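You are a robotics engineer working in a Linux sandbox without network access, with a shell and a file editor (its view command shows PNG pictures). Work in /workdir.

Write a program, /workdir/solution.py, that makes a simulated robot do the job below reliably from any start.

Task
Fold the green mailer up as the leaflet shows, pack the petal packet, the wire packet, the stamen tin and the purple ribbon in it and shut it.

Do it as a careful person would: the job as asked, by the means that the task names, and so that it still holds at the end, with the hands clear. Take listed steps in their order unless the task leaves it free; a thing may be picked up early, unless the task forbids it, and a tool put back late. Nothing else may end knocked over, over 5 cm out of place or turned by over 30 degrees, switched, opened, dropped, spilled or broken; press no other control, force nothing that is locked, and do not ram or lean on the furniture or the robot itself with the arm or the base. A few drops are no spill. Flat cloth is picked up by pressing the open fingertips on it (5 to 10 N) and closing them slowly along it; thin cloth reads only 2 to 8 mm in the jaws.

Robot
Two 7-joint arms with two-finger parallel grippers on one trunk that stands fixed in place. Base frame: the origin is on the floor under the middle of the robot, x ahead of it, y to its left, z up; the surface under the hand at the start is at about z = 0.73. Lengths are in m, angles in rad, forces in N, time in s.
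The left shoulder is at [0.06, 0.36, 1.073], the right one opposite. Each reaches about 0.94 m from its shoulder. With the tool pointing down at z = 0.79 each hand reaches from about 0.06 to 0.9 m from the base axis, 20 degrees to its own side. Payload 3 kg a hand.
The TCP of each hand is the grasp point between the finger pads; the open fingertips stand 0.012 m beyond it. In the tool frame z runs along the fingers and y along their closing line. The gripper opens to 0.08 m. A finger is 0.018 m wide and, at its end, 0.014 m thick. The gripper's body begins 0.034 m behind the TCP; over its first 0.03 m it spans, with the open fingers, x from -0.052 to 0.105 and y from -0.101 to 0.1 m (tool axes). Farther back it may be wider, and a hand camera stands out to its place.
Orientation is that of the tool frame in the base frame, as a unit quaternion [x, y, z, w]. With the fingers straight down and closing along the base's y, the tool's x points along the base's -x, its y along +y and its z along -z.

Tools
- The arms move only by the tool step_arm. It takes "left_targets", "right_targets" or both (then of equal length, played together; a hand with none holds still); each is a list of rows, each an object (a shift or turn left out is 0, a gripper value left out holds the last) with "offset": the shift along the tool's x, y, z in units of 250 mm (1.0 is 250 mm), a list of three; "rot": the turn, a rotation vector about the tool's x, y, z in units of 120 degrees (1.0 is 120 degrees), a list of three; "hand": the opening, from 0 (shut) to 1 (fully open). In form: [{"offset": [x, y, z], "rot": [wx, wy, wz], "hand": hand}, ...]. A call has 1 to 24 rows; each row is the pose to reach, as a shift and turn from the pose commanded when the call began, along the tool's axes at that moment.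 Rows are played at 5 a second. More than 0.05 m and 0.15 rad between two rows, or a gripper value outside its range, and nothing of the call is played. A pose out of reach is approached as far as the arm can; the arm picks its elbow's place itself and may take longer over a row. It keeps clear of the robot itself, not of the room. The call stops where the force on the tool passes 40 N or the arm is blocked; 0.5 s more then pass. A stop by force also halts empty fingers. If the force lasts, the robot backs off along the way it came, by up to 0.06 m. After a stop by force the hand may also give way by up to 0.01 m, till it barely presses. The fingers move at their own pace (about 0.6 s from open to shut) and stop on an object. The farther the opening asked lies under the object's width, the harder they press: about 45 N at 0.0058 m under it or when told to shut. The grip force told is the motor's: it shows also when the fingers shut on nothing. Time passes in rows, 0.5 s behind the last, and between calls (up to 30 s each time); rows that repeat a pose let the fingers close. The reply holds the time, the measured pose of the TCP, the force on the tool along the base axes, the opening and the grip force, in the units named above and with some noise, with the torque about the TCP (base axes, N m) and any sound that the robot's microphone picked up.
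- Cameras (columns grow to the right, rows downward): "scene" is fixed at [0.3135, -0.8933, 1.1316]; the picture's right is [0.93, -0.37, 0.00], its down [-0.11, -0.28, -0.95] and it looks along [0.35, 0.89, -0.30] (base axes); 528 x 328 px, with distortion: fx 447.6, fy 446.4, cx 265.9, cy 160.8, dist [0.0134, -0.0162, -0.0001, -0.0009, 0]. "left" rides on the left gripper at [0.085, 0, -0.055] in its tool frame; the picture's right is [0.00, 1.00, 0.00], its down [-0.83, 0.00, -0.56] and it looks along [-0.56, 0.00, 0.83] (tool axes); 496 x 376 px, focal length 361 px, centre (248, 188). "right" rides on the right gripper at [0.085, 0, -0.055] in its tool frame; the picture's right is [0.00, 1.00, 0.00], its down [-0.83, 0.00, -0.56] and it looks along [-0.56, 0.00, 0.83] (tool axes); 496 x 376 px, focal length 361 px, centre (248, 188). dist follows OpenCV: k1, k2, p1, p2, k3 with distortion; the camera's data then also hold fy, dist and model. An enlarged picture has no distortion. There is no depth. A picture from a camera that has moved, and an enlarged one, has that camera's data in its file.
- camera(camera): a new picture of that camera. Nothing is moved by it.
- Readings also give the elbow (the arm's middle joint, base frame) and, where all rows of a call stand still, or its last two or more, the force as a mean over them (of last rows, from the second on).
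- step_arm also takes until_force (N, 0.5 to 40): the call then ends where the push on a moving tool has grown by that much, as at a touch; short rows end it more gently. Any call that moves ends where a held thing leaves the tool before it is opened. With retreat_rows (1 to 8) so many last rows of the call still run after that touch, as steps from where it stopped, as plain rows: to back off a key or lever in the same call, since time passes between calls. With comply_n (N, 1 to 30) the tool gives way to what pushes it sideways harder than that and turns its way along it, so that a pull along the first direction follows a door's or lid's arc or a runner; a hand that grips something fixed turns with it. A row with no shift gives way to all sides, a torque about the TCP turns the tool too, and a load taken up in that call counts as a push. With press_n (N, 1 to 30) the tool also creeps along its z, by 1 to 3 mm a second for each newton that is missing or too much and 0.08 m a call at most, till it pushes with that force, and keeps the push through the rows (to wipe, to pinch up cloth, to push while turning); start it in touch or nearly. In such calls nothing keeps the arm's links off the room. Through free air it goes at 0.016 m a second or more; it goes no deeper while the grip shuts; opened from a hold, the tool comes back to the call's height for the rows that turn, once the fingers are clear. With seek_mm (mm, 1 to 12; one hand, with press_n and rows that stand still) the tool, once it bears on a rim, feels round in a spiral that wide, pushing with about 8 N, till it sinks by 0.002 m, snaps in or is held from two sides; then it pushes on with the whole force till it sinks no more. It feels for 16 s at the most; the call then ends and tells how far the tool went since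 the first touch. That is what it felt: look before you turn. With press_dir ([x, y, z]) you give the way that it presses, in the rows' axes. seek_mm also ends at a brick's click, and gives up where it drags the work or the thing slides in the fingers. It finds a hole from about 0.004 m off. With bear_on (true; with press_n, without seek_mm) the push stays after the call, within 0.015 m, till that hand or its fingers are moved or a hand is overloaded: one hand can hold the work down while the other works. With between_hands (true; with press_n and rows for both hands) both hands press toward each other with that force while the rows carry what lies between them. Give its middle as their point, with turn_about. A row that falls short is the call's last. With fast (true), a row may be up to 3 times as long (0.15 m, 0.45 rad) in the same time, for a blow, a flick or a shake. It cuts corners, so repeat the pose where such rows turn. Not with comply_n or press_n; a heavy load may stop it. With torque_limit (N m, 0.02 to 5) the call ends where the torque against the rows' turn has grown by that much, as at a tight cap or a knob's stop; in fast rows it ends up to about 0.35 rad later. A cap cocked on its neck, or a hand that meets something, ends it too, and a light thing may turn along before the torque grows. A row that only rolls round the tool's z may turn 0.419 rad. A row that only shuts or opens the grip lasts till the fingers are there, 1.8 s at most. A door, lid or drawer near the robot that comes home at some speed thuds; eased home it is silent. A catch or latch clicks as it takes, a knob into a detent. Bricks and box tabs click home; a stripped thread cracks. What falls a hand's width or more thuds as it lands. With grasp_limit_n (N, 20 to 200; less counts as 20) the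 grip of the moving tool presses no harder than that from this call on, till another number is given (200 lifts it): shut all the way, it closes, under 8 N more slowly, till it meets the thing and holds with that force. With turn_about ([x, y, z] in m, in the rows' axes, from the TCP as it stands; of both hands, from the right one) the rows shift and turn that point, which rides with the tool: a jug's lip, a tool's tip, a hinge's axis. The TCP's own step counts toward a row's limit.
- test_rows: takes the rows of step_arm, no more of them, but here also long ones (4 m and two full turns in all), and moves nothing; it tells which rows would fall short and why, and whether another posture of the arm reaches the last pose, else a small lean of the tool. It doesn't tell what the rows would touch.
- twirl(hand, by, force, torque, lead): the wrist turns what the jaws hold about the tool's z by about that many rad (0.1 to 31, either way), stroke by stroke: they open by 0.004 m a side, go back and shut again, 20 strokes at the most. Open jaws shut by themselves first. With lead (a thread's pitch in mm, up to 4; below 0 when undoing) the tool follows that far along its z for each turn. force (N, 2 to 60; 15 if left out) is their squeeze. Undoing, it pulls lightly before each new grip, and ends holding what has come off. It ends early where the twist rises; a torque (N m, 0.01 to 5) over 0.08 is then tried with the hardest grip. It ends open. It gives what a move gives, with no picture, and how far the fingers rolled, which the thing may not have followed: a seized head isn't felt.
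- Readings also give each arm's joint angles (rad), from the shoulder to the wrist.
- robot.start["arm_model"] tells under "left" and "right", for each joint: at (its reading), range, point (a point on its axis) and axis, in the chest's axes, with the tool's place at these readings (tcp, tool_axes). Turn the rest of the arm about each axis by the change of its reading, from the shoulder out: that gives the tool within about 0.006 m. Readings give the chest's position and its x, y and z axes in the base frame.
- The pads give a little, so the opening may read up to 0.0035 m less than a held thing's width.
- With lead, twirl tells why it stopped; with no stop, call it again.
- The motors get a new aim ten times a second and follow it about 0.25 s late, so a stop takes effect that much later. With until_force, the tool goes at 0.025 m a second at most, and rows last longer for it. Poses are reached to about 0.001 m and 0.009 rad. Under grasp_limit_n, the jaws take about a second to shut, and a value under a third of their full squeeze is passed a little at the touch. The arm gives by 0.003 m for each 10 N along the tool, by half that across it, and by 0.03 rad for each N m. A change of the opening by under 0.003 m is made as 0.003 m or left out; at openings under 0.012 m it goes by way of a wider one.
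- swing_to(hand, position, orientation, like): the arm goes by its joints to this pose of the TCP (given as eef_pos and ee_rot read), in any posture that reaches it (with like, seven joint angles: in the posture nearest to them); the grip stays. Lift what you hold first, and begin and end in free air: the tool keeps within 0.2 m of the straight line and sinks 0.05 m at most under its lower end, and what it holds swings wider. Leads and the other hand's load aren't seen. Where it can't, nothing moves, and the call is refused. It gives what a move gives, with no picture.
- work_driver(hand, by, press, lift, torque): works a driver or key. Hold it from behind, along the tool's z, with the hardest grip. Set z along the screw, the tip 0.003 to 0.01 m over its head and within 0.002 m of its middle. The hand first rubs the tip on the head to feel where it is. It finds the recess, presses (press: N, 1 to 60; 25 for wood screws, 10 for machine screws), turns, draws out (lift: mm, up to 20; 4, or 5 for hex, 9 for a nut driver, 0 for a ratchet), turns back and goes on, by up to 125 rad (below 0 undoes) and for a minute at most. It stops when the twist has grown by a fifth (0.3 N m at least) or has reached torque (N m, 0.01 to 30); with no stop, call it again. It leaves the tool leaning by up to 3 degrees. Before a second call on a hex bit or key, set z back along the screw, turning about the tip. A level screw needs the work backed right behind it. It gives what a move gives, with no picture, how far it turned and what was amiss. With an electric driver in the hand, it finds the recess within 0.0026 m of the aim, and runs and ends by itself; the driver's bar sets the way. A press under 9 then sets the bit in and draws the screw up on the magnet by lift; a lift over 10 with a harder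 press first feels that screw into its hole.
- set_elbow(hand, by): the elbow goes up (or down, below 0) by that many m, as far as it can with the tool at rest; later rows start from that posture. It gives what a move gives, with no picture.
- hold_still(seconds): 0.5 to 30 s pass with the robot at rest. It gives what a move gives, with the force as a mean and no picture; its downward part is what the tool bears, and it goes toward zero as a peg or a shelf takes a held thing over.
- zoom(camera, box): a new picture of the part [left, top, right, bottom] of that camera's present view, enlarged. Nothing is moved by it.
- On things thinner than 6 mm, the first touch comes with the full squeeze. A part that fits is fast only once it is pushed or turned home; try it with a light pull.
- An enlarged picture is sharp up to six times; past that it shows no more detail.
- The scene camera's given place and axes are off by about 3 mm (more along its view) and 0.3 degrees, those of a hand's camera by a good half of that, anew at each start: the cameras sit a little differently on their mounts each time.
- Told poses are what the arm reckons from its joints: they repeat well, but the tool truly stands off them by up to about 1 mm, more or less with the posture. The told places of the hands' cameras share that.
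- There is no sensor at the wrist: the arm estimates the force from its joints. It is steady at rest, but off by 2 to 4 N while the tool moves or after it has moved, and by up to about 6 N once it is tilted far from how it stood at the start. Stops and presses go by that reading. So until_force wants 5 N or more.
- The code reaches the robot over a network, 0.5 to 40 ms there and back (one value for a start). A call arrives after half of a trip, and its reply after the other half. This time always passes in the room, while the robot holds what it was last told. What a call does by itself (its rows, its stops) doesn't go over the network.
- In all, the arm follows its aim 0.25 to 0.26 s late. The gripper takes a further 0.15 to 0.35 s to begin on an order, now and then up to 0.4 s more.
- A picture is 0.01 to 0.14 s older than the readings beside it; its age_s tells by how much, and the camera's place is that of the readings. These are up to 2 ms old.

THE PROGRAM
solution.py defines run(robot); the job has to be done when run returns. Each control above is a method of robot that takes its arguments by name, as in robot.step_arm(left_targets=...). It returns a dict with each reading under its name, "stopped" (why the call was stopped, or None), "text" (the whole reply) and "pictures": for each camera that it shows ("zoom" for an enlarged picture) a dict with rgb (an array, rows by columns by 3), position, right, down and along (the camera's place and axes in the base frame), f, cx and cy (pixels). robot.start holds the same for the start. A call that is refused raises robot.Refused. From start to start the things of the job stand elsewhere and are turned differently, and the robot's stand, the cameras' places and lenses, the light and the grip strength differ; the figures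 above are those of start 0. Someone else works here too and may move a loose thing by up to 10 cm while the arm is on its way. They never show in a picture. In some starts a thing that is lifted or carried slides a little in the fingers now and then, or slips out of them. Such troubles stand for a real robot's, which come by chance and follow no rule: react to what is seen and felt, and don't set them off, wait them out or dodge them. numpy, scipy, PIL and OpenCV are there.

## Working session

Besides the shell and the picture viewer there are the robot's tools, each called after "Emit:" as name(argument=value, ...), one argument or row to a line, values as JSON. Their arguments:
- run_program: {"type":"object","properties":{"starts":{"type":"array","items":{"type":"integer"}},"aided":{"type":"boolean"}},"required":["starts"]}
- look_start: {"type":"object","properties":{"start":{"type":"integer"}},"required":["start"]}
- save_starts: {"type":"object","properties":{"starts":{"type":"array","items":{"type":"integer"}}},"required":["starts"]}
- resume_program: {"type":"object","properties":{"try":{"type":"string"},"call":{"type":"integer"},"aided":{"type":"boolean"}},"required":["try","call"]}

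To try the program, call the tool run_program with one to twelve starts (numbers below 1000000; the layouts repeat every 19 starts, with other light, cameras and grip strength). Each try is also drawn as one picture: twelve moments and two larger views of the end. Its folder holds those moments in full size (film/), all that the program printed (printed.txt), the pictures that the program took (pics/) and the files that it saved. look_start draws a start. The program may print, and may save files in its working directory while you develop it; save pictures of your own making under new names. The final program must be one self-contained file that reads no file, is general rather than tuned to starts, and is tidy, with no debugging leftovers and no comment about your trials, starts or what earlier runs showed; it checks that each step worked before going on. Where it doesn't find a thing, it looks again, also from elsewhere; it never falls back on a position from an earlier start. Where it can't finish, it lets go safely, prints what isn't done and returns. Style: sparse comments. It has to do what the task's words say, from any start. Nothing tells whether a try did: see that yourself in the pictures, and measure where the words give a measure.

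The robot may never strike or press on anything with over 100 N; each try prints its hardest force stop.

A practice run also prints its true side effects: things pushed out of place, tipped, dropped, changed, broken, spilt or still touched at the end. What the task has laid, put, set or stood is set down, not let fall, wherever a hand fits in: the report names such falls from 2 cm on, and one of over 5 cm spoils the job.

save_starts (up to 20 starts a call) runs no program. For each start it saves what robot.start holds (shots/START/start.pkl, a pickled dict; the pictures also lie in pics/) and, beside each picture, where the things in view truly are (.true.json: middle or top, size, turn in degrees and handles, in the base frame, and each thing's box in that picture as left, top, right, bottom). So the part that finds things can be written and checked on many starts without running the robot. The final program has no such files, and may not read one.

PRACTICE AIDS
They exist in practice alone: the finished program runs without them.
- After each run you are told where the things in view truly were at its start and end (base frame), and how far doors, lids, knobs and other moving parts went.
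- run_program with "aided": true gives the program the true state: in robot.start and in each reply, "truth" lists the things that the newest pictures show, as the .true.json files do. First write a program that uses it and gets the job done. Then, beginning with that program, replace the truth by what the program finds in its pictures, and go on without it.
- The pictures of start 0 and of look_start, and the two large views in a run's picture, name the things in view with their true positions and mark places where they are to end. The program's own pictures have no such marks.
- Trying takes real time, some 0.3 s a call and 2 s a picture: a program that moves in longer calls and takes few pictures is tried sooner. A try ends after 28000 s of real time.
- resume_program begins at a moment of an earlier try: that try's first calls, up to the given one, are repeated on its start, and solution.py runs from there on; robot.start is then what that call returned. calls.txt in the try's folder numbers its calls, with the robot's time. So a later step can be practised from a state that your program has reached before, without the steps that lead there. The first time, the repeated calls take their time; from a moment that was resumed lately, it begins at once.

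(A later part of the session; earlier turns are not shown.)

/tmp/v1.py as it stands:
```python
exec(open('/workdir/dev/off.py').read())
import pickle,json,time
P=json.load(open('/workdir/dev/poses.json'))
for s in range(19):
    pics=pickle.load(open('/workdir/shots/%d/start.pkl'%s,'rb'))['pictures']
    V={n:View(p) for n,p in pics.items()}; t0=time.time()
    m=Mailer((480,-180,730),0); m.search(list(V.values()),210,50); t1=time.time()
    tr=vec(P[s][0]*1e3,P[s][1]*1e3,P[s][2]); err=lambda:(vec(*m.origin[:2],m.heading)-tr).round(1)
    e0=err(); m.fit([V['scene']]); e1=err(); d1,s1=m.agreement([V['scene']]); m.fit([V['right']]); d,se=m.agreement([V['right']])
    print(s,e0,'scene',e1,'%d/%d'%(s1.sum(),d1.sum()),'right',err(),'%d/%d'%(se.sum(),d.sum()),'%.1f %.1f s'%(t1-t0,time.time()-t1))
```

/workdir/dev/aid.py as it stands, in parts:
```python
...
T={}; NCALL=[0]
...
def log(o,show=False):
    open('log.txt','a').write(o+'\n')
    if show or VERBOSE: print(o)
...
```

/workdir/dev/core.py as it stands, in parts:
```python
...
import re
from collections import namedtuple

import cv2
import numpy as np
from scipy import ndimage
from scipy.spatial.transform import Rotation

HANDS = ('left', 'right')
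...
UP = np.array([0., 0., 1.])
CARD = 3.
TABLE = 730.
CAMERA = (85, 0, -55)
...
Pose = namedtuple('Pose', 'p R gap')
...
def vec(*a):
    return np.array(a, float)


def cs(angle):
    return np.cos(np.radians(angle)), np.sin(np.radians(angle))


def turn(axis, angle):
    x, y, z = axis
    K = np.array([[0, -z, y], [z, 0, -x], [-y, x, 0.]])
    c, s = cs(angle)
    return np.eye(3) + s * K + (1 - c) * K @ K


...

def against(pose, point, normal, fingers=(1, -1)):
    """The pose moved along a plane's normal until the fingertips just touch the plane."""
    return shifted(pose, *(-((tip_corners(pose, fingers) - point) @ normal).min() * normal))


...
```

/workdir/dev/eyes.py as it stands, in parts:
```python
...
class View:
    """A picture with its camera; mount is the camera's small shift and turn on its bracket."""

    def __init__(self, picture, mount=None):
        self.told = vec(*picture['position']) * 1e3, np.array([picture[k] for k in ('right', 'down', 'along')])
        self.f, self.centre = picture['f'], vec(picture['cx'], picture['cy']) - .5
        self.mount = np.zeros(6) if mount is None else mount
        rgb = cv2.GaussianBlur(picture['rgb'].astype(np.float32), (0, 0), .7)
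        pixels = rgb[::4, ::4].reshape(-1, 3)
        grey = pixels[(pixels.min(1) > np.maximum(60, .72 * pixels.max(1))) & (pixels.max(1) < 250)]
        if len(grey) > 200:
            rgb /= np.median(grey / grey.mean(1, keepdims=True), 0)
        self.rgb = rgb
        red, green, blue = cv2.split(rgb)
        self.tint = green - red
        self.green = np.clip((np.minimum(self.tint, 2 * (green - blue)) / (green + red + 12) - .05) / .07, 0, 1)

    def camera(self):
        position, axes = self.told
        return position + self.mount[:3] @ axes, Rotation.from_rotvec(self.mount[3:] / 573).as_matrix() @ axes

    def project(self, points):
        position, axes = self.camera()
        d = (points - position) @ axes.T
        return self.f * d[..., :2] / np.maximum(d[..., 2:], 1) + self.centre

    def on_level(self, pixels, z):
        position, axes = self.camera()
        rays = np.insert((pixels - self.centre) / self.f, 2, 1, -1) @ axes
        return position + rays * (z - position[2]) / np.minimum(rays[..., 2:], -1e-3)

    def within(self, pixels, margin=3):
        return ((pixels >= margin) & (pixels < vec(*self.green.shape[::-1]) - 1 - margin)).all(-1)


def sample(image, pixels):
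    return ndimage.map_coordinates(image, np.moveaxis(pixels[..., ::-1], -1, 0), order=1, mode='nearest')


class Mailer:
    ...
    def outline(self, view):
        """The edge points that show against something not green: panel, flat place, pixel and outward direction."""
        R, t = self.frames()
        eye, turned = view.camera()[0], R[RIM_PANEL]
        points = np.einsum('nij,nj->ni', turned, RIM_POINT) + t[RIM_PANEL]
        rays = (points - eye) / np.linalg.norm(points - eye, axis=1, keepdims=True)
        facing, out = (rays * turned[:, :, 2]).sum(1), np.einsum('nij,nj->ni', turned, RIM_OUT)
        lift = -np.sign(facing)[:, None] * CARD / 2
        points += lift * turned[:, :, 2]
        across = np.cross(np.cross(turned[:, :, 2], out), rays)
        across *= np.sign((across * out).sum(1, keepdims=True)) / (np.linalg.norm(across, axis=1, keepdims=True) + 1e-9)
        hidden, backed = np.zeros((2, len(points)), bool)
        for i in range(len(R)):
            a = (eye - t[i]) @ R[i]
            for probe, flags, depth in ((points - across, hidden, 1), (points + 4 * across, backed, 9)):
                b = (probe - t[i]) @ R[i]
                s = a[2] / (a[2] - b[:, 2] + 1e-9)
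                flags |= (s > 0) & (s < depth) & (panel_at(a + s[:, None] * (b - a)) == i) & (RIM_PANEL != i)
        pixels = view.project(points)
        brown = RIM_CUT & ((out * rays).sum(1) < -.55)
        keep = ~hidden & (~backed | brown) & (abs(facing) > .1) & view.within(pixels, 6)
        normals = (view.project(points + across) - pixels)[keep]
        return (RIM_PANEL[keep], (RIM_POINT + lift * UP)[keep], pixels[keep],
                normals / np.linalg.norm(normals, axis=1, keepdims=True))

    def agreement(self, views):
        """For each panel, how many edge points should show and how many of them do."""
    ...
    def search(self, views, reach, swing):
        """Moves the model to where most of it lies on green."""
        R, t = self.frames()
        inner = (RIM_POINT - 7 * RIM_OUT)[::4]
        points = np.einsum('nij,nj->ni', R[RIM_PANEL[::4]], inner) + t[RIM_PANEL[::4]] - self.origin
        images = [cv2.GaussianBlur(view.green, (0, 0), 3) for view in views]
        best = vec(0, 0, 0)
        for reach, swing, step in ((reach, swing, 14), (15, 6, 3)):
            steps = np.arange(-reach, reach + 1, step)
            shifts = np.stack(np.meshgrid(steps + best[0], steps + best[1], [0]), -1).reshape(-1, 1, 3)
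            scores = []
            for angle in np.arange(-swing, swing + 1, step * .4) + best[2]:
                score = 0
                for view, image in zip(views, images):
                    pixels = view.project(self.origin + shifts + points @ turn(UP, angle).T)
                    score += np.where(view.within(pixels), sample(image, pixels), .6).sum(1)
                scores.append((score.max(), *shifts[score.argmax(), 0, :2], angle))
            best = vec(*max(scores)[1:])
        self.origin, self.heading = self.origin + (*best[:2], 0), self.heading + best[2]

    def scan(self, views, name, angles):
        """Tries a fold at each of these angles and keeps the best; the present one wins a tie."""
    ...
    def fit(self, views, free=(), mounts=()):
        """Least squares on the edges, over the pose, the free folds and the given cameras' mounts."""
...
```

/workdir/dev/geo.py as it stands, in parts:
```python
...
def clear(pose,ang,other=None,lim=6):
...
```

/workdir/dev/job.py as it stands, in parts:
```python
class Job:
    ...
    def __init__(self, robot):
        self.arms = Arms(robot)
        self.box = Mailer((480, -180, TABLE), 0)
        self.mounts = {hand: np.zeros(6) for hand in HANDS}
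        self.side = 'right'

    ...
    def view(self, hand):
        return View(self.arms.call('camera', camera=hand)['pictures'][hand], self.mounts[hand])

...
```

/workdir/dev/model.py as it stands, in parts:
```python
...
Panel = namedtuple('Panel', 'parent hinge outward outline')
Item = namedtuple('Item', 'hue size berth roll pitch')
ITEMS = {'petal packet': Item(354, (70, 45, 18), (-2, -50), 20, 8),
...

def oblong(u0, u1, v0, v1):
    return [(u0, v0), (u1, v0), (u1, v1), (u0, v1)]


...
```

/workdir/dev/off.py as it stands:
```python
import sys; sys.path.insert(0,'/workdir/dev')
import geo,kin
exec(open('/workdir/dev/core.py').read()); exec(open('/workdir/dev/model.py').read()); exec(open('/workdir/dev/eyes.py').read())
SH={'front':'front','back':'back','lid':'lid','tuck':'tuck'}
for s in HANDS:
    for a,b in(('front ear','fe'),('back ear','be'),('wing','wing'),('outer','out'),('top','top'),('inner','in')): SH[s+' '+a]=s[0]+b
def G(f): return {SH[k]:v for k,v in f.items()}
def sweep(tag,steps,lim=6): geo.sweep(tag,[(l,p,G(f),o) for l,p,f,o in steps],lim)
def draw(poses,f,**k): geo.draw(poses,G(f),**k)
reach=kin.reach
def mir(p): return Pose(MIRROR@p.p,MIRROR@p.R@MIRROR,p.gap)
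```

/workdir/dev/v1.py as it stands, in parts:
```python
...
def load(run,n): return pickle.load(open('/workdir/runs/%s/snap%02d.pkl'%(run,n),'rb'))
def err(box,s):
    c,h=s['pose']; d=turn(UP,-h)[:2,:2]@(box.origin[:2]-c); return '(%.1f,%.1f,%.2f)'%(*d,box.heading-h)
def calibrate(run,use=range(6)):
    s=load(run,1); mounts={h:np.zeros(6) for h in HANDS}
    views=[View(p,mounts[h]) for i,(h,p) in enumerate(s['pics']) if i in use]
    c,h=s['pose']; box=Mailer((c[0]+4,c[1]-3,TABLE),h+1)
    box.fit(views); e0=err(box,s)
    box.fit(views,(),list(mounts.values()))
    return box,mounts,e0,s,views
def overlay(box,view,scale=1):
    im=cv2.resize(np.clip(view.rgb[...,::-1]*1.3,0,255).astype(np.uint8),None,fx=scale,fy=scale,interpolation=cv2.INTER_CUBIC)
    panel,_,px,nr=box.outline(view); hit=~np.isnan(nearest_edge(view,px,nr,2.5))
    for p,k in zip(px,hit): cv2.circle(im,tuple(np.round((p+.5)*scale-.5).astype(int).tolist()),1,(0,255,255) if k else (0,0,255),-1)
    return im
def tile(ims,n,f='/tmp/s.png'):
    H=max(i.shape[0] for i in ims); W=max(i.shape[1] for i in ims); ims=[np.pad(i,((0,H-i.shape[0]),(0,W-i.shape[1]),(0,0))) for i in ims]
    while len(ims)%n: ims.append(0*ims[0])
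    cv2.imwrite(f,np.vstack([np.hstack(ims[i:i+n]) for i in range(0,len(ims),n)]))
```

```bash
cd /workdir; cat > dev/v2.py <<'E'
exec(open('/workdir/dev/v1.py').read())
def both(name,a): return {s+' '+name:a for s in HANDS}
def stages(run):
    fs=sorted(glob.glob('/workdir/runs/%s/snap*.pkl'%run)); n=open('/workdir/runs/%s/log.txt'%run).read().count('SQ (')
    S=[('pinch',{'front':0})]*(n-1)+[('pinch',{'front':14}),('front1',{'front':70}),('hoist',{'front':40,'back':50}),('front2',{'front':85}),('back',{'back':92,**both('back ear',-40)}),
       ('shift',{'front':88}),('rbe',{'right back ear':90}),('rfe',{'right front ear':87}),('rlock',{'right outer':90,'right top':88,'right inner':92}),('rel',{}),('lbe',{'left back ear':90}),('lfe',{'left front ear':87}),('llock',{'left outer':90,'left top':88,'left inner':92})]
    for f,(t,e) in zip(fs[1:],S): yield t,e,pickle.load(open(f,'rb'))
RANGE=lambda n: np.arange(-70 if 'back ear' in n else -10,125,5.)
E
python3 - <<'E'
exec(open('/workdir/dev/v2.py').read())
ims=[]
for run in ['078_start18','078_start4']:
    box,m,*_=calibrate(run)
    for tag,exp,s in stages(run):
        views=[View(p,m[h]) for h,p in s['pics']]; t=time.time()
        box.origin,box.heading=s['est'][0].copy(),s['est'][1]; box.folds.update(exp)
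        box.search(views[:2],28,6)
        box.fit(views,list(exp))
        for n in exp:
            if 'lock' not in tag: box.scan(views,n,RANGE(n))
        free=[n for n in box.folds if n in('front','back','lid') or 'ear' in n or n in exp]
        box.fit(views,free); due,seen=box.agreement(views)
        print(run[4:],tag,err(box,s),'%d/%d'%(seen.sum(),due.sum()),' '.join('%s=%.0f/%.0f%s'%(SH[n],box.folds[n],s['folds'].get(n,0),'' if s['live'].get(n) else '?') for n in free if abs(box.folds[n])>2 or abs(s['folds'].get(n,0))>2),'%.1fs'%(time.time()-t))
        if run=='078_start18' and tag in('hoist','back','rbe','rfe','rlock','llock'): ims+=[overlay(box,v) for v in views]
tile(ims,4)
E
```

```text
start18 pinch (0.1,-0.8,0.00) 497/511 front=8/8? 0.5s
start18 pinch (-0.2,-0.8,0.00) 499/509 front=21/20? 0.6s
start18 front1 (0.0,-0.5,0.10) 473/482 front=74/74? 0.5s
start18 hoist (0.3,-0.8,0.16) 478/496 front=32/32? back=52/52? lid=2/2? 0.7s
start18 front2 (0.4,-1.2,0.13) 473/499 front=83/83? back=52/52? lid=2/2? lfe=-6/-5 rfe=-5/-5? 0.5s
start18 back (0.5,-1.2,-0.18) 396/419 front=67/66? back=98/98? lfe=-6/-5? lbe=-40/-40 rfe=-6/-5? rbe=-40/-40 1.1s
start18 shift (0.6,-0.7,-0.06) 194/234 front=88/88 back=94/94 lfe=-9/-5 lbe=-37/-40 rfe=-5/-5 rbe=-40/-40? 0.5s
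start18 rbe (1.3,-2.0,0.01) 188/229 front=88/88 back=86/87 lid=3/2 lfe=-9/-5 lbe=-37/-40 rfe=-5/-5 rbe=88/87? 0.5s
start18 rfe (0.8,-1.3,0.06) 214/251 front=88/88 back=86/87 lid=3/2 lfe=-9/-5 lbe=-37/-40 rfe=86/86 rbe=86/87? 0.5s
start18 rlock (0.7,0.2,0.15) 178/255 front=88/88 back=86/88 lid=3/2 lfe=-9/-5 lbe=-35/-38 rfe=80/90 rbe=80/90? rout=91/90? rtop=88/88? rin=92/91? 0.3s
start18 rel (0.5,-0.3,0.12) 250/292 front=89/88? back=88/88? lid=3/2 lfe=-5/-5? lbe=-38/-38 rfe=81/90? rbe=80/90 0.2s
start18 lbe (2.5,42.4,0.56) 96/164 front=86/88 back=92/89 lid=3/2 lfe=6/-5? lbe=119/91 rfe=81/90 rbe=80/90 0.6s
start18 lfe (3.7,0.1,1.65) 188/224 front=86/88 back=90/90 lid=3/2 lfe=87/86 lbe=97/91? rfe=81/90 rbe=80/90 0.4s
start18 llock (0.8,-0.8,-0.01) 194/231 front=90/89? back=89/90? lid=3/2 lfe=83/90? lbe=97/90 lout=90/90 ltop=88/87 lin=92/93? rfe=83/90? rbe=82/90 0.2s
start4 pinch (1.0,-0.2,-0.04) 498/510 front=9/10? 0.5s
start4 pinch (0.9,-0.3,0.04) 497/509 front=22/24? 0.5s
start4 front1 (1.0,0.0,-0.06) 492/503 front=74/74? 0.5s
start4 hoist (1.1,-0.1,0.14) 473/492 front=30/32? back=52/52? lid=2/2? 0.7s
start4 front2 (0.8,-0.3,-0.19) 478/499 front=83/83? back=52/52? lid=2/2? lfe=-5/-5 rfe=-5/-5? 0.5s
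start4 back (0.6,-0.4,-0.42) 356/374 front=67/67? back=98/98? lfe=-6/-5? lbe=-39/-39 rfe=-5/-5? rbe=-39/-39 1.1s
start4 shift (1.0,0.3,-0.22) 193/236 front=88/88 back=93/92 lfe=-8/-5 lbe=-36/-39 rfe=-5/-5 rbe=-39/-39? 0.4s
start4 rbe (1.1,-1.3,-0.18) 205/248 front=88/88 back=85/86 lid=3/2 lfe=-8/-5 lbe=-36/-39 rfe=-5/-5 rbe=89/87? 0.5s
start4 rfe (1.0,-0.2,-0.21) 219/257 front=88/88 back=85/86 lid=3/2 lfe=-8/-5 lbe=-36/-39 rfe=86/86 rbe=88/87? 0.4s
start4 rlock (0.6,0.8,-0.27) 165/236 front=88/88 back=86/88 lid=3/2 lfe=-8/-5 lbe=-35/-38 rfe=80/90 rbe=88/90? rout=90/90? rtop=88/88? rin=92/92? 0.3s
start4 rel (0.2,0.3,0.21) 247/284 front=89/88? back=88/88? lid=3/2 lfe=-5/-5? lbe=-38/-38 rfe=81/90? rbe=88/90 0.2s
start4 lbe (1.4,0.7,0.28) 161/188 front=88/88 back=89/90 lid=3/2 lfe=-4/-5? lbe=93/90 rfe=81/90 rbe=88/90 0.5s
start4 lfe (0.9,0.4,0.02) 175/211 front=88/88 back=89/90 lid=3/2 lfe=88/86 lbe=92/90? rfe=81/90 rbe=88/90 0.4s
start4 llock (1.0,-0.5,-0.06) 187/211 front=90/89? back=89/90? lid=3/2 lfe=88/90? lbe=92/90 lout=90/90 ltop=88/88 lin=92/91? rfe=83/90? rbe=88/90 0.2s
```

View /tmp/s.png

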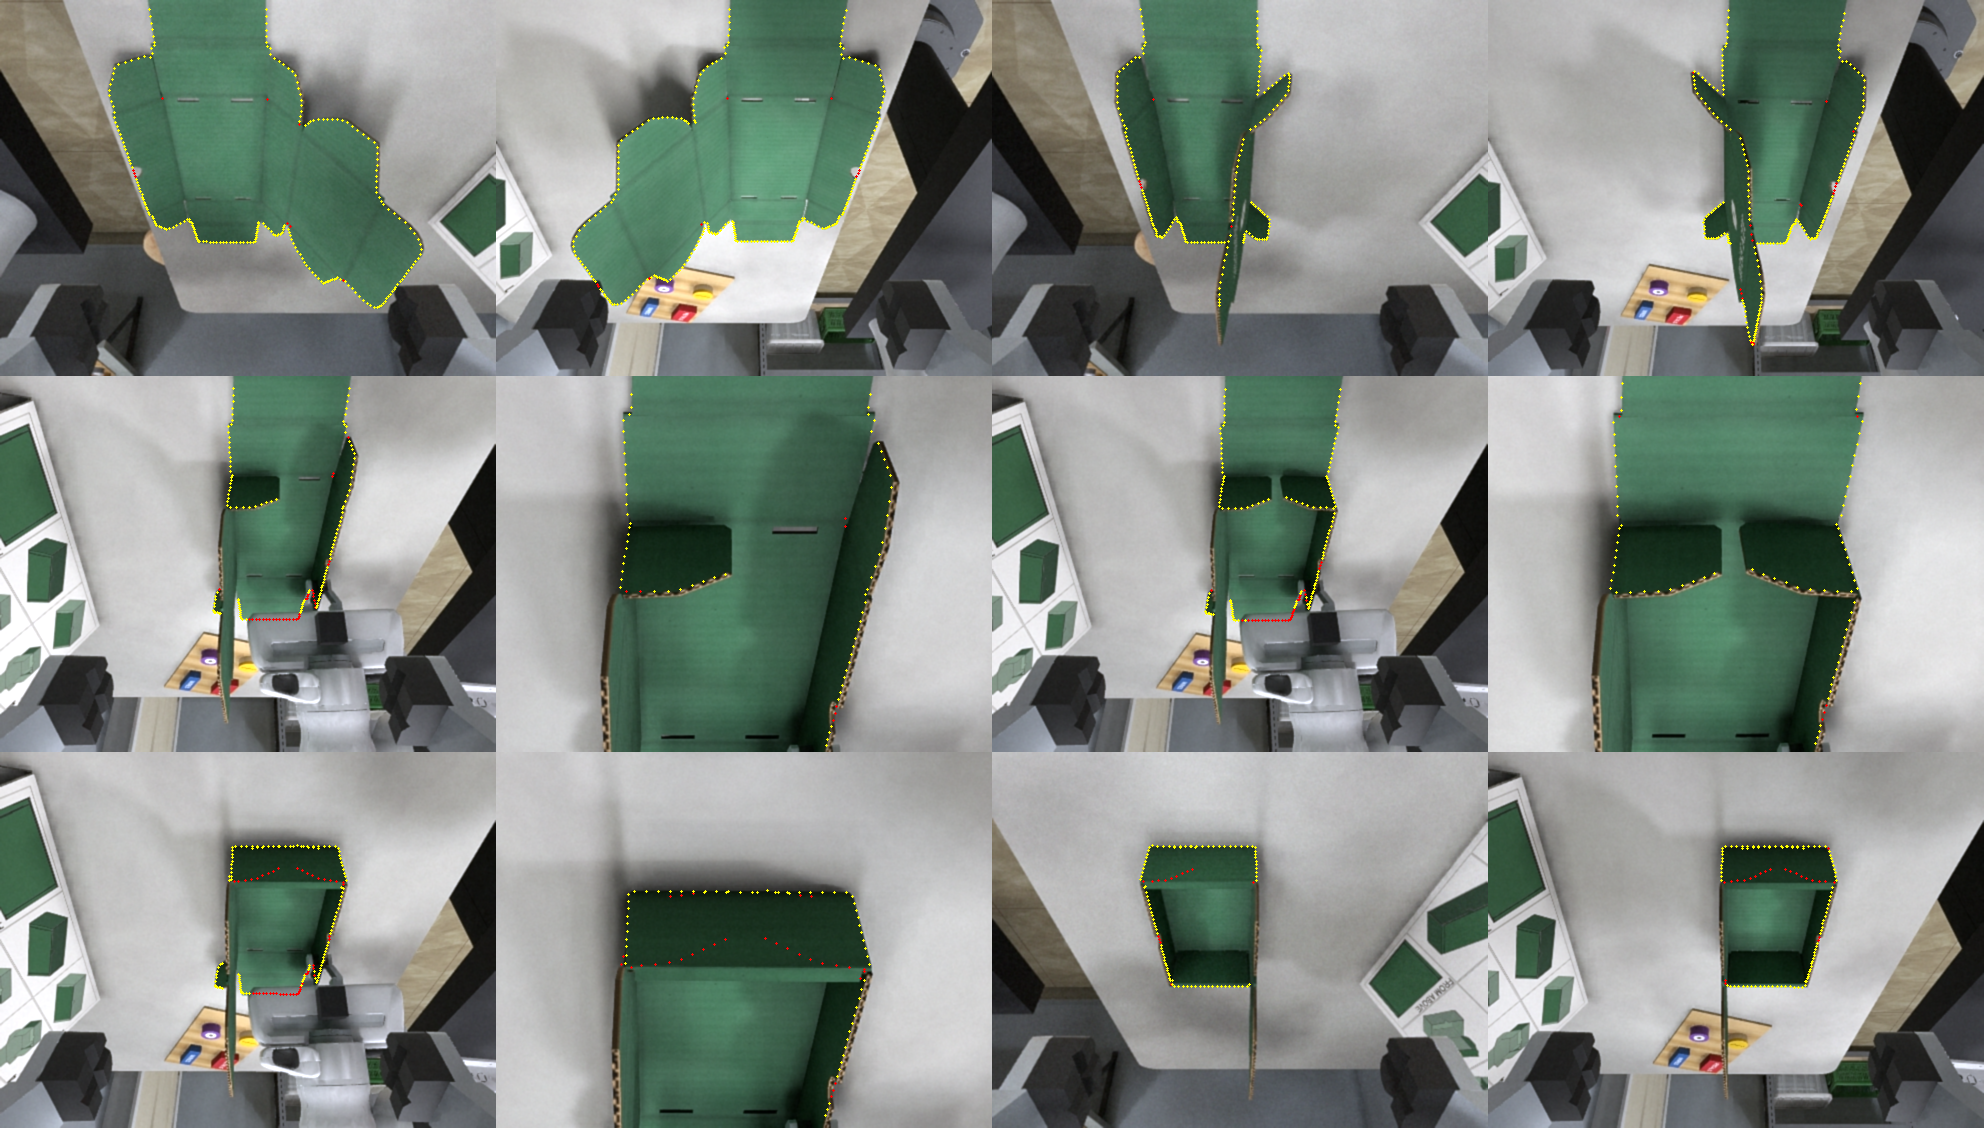

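```bash
cd /workdir; python3 - <<'E'
exec(open('/workdir/dev/v1.py').read())
ims=[]
def add(run,n,i=0):
    s=load(run,n); v=View(s['pics'][i][1]); ims.append(np.clip(v.rgb[...,::-1],0,255).astype(np.uint8)); cv2.putText(ims[-1],run[4:]+' '+s['tag'],(4,14),0,.5,(0,255,255),1)
for n in(16,17,20,23,26): add('078_start18',n)
add('078_start18',28,0); add('078_start18',28,1); add('078_start18',30,0)
add('078_start6',26); add('078_start16',17)
for h in('left','scene'):
    i=cv2.imread(sorted(glob.glob('/workdir/runs/078_start16/pics/*%s.png'%h))[-1]); ims.append(i[:,:496])
tile(ims,4)
E
```

```text
(no output)
```

View /tmp/s.png

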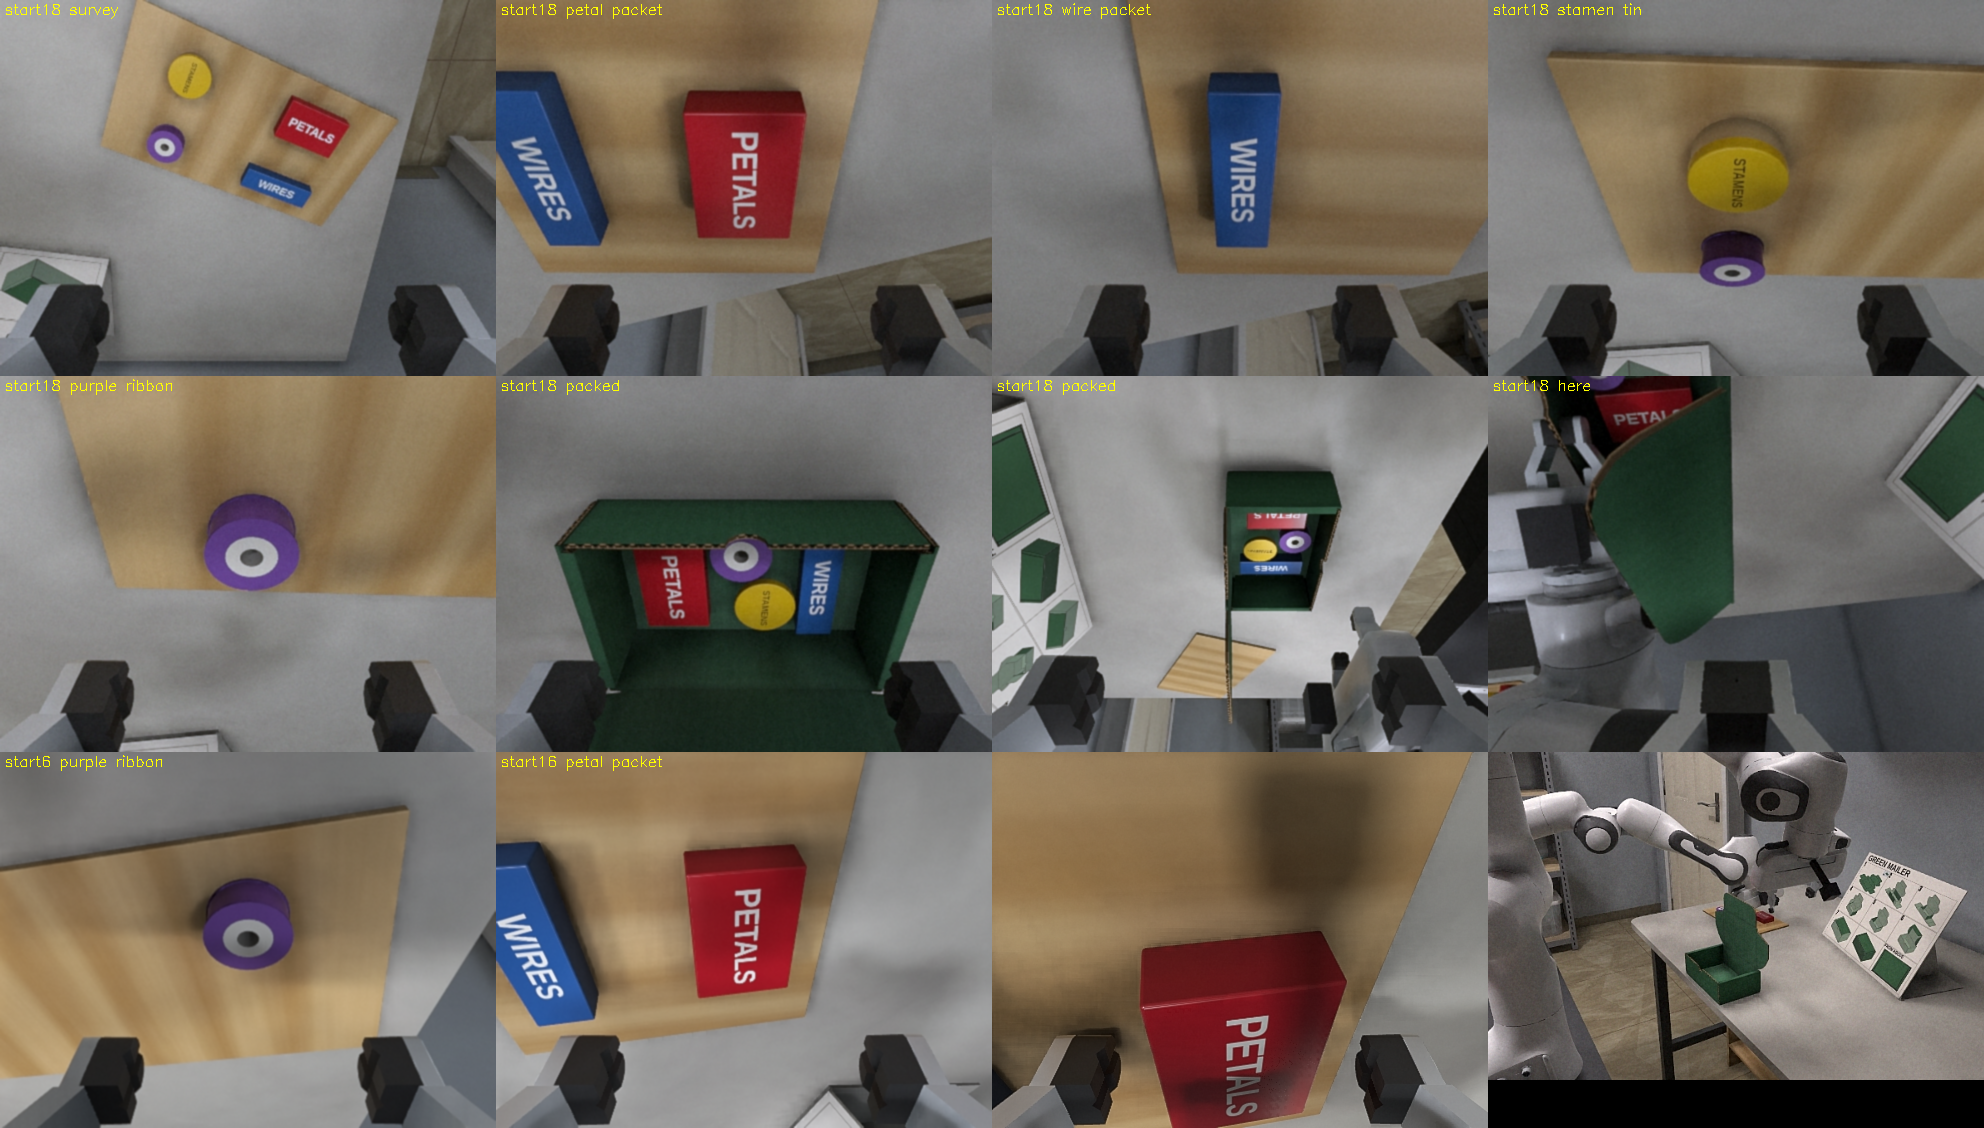

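```bash
cd /workdir; mkdir -p dev/old; cp dev/core.py dev/model.py dev/eyes.py dev/job.py dev/aid.py dev/main.py dev/old/; mv dev/e[0-9]*.py dev/x[0-9].py dev/lib?.py dev/old/
python3 - <<'E'
import re
p='/workdir/dev/model.py'; s=open(p).read()
a=s.index("Item = namedtuple"); b=s.index("def oblong")
s=s[:a]+'''Item = namedtuple('Item', 'hues saturation size band berth roll pitch')
ITEMS = {'petal packet': Item((338, 370), .45, (70, 45, 18), 18, (-2, -50), 20, 8),
         'wire packet': Item((203, 232), .45, (85, 26, 17), 17, (0, 52), -10, 8),
         'stamen tin': Item((42, 60), .62, (43, 43, 18), 5, (17, 14), 0, 17),
         'purple ribbon': Item((250, 290), .3, (40, 40, 18), 18, (-26, -2), 0, 8)}
LOCKED = {'outer': 89.5, 'top': 88, 'inner': 92, 'front ear': 89.5, 'back ear': 89.5}


'''+s[b:]
open(p,'w').write(s)

p='/workdir/dev/core.py'; s=open(p).read()
s=s.replace("from collections import namedtuple\n","from collections import Counter, namedtuple\nfrom copy import deepcopy\nfrom itertools import product\n")
s=s.replace("from scipy import ndimage\n","from scipy import ndimage\nfrom scipy.optimize import least_squares\n")
s=s.replace('''def against(pose''','''def hand_blocks(pose):
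    """The corners of the blocks that a hand fills: fingers, body, camera and wrist."""
    half = pose.gap / 2
    spans = [((-11, 11), (s * half, s * (half + 27)), (-34, 13)) for s in (1, -1)]
    spans += [((-55, 32), (-105, 105), (-110, -32)), ((25, 115), (-16, 16), (-85, -40)),
              ((-75, 75), (-95, 95), (-330, -100))]
    return [pose.p + np.array(list(product(*span))) @ pose.R.T for span in spans]


def against(pose''')
open(p,'w').write(s)

p='/workdir/dev/eyes.py'; s=open(p).read()
s=s.replace("def __init__(self, picture, mount=None):","def __init__(self, picture, mount=None, hands=()):")
s=s.replace('''/ .07, 0, 1)

''','''/ .07, 0, 1)
        self.clear = np.pad(np.ones(np.subtract(red.shape, 10), np.uint8), 5)
        position, axes = self.camera()
        for block in (block for pose in hands for block in hand_blocks(pose)):
            if ((block - position) @ axes[2]).min() > 10:
                hull = cv2.convexHull(self.project(block).astype(np.int32))
                cv2.fillConvexPoly(self.clear, hull, 0)
                cv2.polylines(self.clear, [hull], True, 0, 8)

''')
a=s.index("    def within("); b=s.index("def sample(")
s=s[:a]+'''    def shows(self, pixels):
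        """Whether these pixels are in the picture and clear of the hands."""
        rows, columns = self.clear.shape
        return self.clear[pixels[..., 1].clip(0, rows - 1).astype(int), pixels[..., 0].clip(0, columns - 1).astype(int)] > 0


'''+s[b:]
s=s.replace("view.within(pixels, 6)","view.shows(pixels)").replace("view.within(pixels)","view.shows(pixels)")
s=s.rstrip('\n')+'''


Sighting = namedtuple('Sighting', 'misfit centre yaw size')
COMPASS = np.array(cs(np.arange(0, 360, 15))).T


def blobs(view, item):
    """The outlines of the patches in an item's colour."""
    hue, saturation, value = cv2.split(cv2.cvtColor(view.rgb, cv2.COLOR_RGB2HSV))
    low, high = item.hues
    mask = (((hue - low) % 360 < high - low) & (saturation > item.saturation) & (value > 14)).astype(np.uint8)
    mask = cv2.morphologyEx(cv2.morphologyEx(mask, cv2.MORPH_OPEN, np.ones((3, 3))), cv2.MORPH_CLOSE, np.ones((5, 5)))
    outlines = cv2.findContours(mask, cv2.RETR_EXTERNAL, cv2.CHAIN_APPROX_NONE)[0]
    return [o[:, 0].astype(float) for o in sorted(outlines, key=cv2.contourArea)[-3:] if cv2.contourArea(o) > 100]


def sight(view, item):
    """Fits the item's shape, lying flat or on its side, to the patches of its colour; None if it fits none."""
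    length, width, height = item.size
    ring = COMPASS * length / 2 if length == width else oblong(-length / 2, length / 2, -width / 2, width / 2)
    shape, found = np.array([(*p, height / 2 - depth) for p in ring for depth in (0, item.band)]), []
    for outline, order in product(blobs(view, item), ([0, 1, 2], [0, 2, 1])):
        extreme = outline[(outline @ COMPASS.T).argmax(0)]
        whole, size = view.shows(extreme), vec(*item.size)[order]
        level = TABLE + CARD + size[2] / 2
        ground = view.on_level(outline, level)[:, :2]
        if whole.sum() < 8 or np.ptp(ground, axis=0).max() > 3 * length:
            continue

        def misses(x):
            pixels = view.project(x[:3] + shape[:, order] @ turn(UP, x[3]).T)
            return np.r_[((pixels @ COMPASS.T).max(0) - (extreme * COMPASS).sum(1))[whole], (x[2] - level) / 4]

        for yaw in (0,) if size[0] == size[1] else range(0, 360 if item.band < height else 180, 60):
            fit = least_squares(misses, [*ground.mean(0), level, yaw], max_nfev=15)
            scale = np.linalg.norm(fit.x[:3] - view.camera()[0]) / view.f
            misfit = scale * np.sqrt(2 * fit.cost / whole.sum()) + 1 - whole.mean() + (size[2] != height)
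            found.append(Sighting(misfit, fit.x[:3], fit.x[3], size))
    return min((s for s in found if s.misfit < 4), key=lambda s: s.misfit, default=None)
'''
open(p,'w').write(s)
E
cat > dev/v3.py <<'E'
exec(open('/workdir/dev/v1.py').read())
def own(p,gap=80):
    ax=np.array([p[k] for k in('right','down','along')]); B=np.array([[0,1,0],[-.8290,0,-.5592],[-.5592,0,.8290]]); R=ax.T@B
    return Pose(vec(*p['position'])*1e3-R@CAMERA,R,gap)
E
python3 - <<'E'
exec(open('/workdir/dev/v3.py').read())
for d in sorted(glob.glob('/workdir/runs/07[28]_*')):
    run=d.split('/')[-1]; box,m,*_=calibrate(run)
    for f in sorted(glob.glob(d+'/snap*.pkl')):
        s=pickle.load(open(f,'rb'))
        if s['tag']=='calib' and run.startswith('078'): names=ITEMS; p=s['pics'][3][1]
        elif s['tag'] in ITEMS: names=[s['tag']]; p=s['pics'][0][1]
        else: continue
        v=View(p,m['left'],[own(p)]); o=''; t=time.time()
        for n in names:
            g=sight(v,ITEMS[n]); T=s['things'].get(n)
            if g is None or T is None: o+=' %s:%s'%(n[:3],'None' if g is None else '?'); continue
            o+=' %s(%.1f,%.1f,%.1f|%.0f) m%.1f%s'%(n[:3],*(g.centre-vec(*T['centre'])*1e3),((g.yaw-T['yaw']+90)%180-90)*('packet' in n),g.misfit,' UPSET'*(g.size[2]>18))
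        print(run,o,'%.1fs'%(time.time()-t))
E
```

```text
Traceback (most recent call last):
  File "<stdin>", line 13, in <module>
TypeError: can't multiply sequence by non-int of type 'numpy.bool'
```

```bash
cd /workdir; cat > /tmp/t.py <<'E'
exec(open('/workdir/dev/v3.py').read())
for d in sorted(glob.glob('/workdir/runs/07[28]_*')):
    run=d.split('/')[-1]; box,m,*_=calibrate(run)
    for f in sorted(glob.glob(d+'/snap*.pkl')):
        s=pickle.load(open(f,'rb'))
        if s['tag']=='calib' and run.startswith('078'): names=ITEMS; p=s['pics'][3][1]
        elif s['tag'] in ITEMS: names=[s['tag']]; p=s['pics'][0][1]
        else: continue
        v=View(p,m['left'],[own(p)]); o=''; t=time.time()
        for n in names:
            g=sight(v,ITEMS[n]); T=s['things'].get(n)
            if g is None or T is None: o+=' %s:%s'%(n[:3],'None' if g is None else '?'); continue
            o+=' %s(%.1f,%.1f,%.1f|%.0f) m%.1f%s'%(n[:3],*(g.centre-vec(*T['centre'])*1e3),((g.yaw-T['yaw']+90)%180-90)*('packet' in n),g.misfit,' UPSET'*int(g.size[2]>18))
        print(run,o,'%.1fs'%(time.time()-t))
E
python3 /tmp/t.py
```

```text
078_start10  pet(7.8,-8.4,-19.0|0) m1.3 wir(11.9,-5.1,-25.2|1) m1.8 sta(4.2,-3.4,-6.8|-0) m0.7 pur(13.4,-4.1,-15.3|-0) m1.6 0.1s
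078_start11  pet(5.5,-4.6,-14.5|1) m1.0 wir:None sta(1.5,0.9,-3.6|0) m0.4 pur(2.3,1.7,-9.5|0) m0.6 0.1s
078_start16  pet(19.7,-6.2,-17.1|0) m1.7 wir(20.8,-8.0,-23.2|-0) m2.3 sta(4.3,1.0,-5.2|-0) m0.5 pur(10.7,1.2,-12.7|-0) m1.2 0.1s
078_start16  pet(1.0,-2.4,-3.8|-0) m0.1 0.0s
078_start18  pet(8.6,3.3,-17.0|0) m1.1 wir(17.5,2.4,-24.3|0) m2.1 sta(0.1,-1.0,-2.9|0) m0.3 pur(7.3,-4.5,-12.4|0) m1.0 0.1s
078_start18  pet(1.7,3.2,-4.1|-0) m0.2 0.0s
078_start18  wir(1.7,4.4,-5.6|-0) m0.3 0.0s
078_start18  sta(-0.9,-0.4,-0.9|0) m0.2 0.0s
078_start18  pur(1.3,-1.0,-1.9|0) m0.2 0.0s
078_start4  pet(14.4,1.8,-17.3|1) m1.3 wir(15.8,6.2,-24.4|0) m1.8 sta(4.9,0.7,-3.5|0) m0.4 pur(17.1,10.3,-16.7|0) m2.2 0.1s
078_start4  pet(2.8,3.6,-2.6|-0) m0.2 0.0s
078_start4  wir(3.2,3.8,-3.9|-0) m0.2 0.0s
078_start6  pet(13.7,3.6,-20.2|0) m1.6 wir(9.8,2.8,-23.2|1) m1.9 sta(3.8,3.2,-6.7|-0) m0.5 pur(5.7,8.5,-16.3|0) m1.4 0.1s
078_start6  pet(1.5,-2.9,-5.1|0) m0.3 0.0s
078_start6  wir(1.3,-4.0,-5.8|0) m0.3 0.0s
078_start6  sta(2.7,0.6,-2.8|-0) m0.3 0.0s
078_start6  pur(3.4,0.8,-4.9|-0) m0.3 0.0s
```

```bash
cd /workdir; python3 - <<'E'
p='/workdir/dev/eyes.py'; s=open(p).read()
s=s.replace("- (extreme * COMPASS).sum(1))[whole], (x[2] - level) / 4]","- (extreme * COMPASS).sum(1) - 1)[whole], (x[2] - level) / 3]")
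s=s.replace("oblong(-length / 2, length / 2, -width / 2, width / 2)\n    shape","oblong(-length / 2, length / 2, -width / 2, width / 2)\n    shape")
s=s.replace("""    ring = COMPASS * length / 2 if length == width else oblong(-length / 2, length / 2, -width / 2, width / 2)
    shape, found = np.array([(*p, height / 2 - depth) for p in ring for depth in (0, item.band)]), []
""","""    if length == width:
        shape = np.array([(*p, height / 2 - depth) for p in COMPASS * length / 2 for depth in (0, item.band)])
    else:
        shape = np.array([vec(*signs) * (vec(*item.size) / 2 - bevel) for signs in product((1, -1), repeat=3)
                          for bevel in 1.5 * (1 - np.eye(3))])
    found = []
""")
open(p,'w').write(s)
E
python3 /tmp/t.py
```

```text
078_start10  pet(1.7,-2.0,-3.0|0) m0.3 wir(4.8,-2.2,-8.1|0) m0.6 sta(-1.7,0.1,0.8|-0) m0.8 pur(5.1,-1.7,-5.0|-0) m0.8 0.1s
078_start11  pet(-0.2,-0.9,0.3|1) m0.4 wir:None sta(-2.0,0.0,3.6|0) m0.9 pur(0.1,0.3,-1.1|0) m0.5 0.1s
078_start16  pet(2.0,-0.1,-1.2|0) m0.5 wir(5.9,-1.4,-6.2|0) m0.7 sta(-3.3,1.0,1.6|-0) m1.1 pur(2.6,1.3,-3.4|-0) m0.3 0.1s
078_start16  pet(-0.2,1.9,1.6|0) m0.2 0.0s
078_start18  pet(1.5,0.5,-1.5|0) m0.4 wir(6.1,0.9,-7.3|0) m0.7 sta(-2.0,0.0,3.9|-0) m0.8 pur(2.3,-2.1,-2.9|0) m0.4 0.1s
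078_start18  pet(0.0,-0.5,1.3|-0) m0.2 0.0s
078_start18  wir(0.0,0.6,0.3|-0) m0.2 0.0s
078_start18  sta(-3.2,0.5,1.2|0) m0.3 0.0s
078_start18  pur(-0.5,-0.2,0.6|0) m0.2 0.0s
078_start4  pet(3.2,1.2,-1.3|1) m0.5 wir(6.3,2.6,-6.9|0) m0.6 sta(-1.5,-1.1,2.9|0) m1.2 pur(8.0,5.4,-5.9|0) m1.5 0.1s
078_start4  pet(-0.3,0.9,2.8|-0) m0.2 0.0s
078_start4  wir(-0.0,0.9,2.0|-0) m0.2 0.0s
078_start6  pet(3.8,1.7,-3.9|-0) m0.5 wir(3.8,1.8,-7.3|0) m0.7 sta(-0.5,-0.6,1.1|-0) m0.7 pur(2.5,3.9,-5.8|0) m0.9 0.1s
078_start6  pet(0.7,1.3,0.6|0) m0.2 0.0s
078_start6  wir(0.4,0.4,0.3|0) m0.2 0.0s
078_start6  sta(-0.1,0.4,-0.4|-0) m0.3 0.0s
078_start6  pur(1.2,0.7,-2.2|-0) m0.3 0.0s
```

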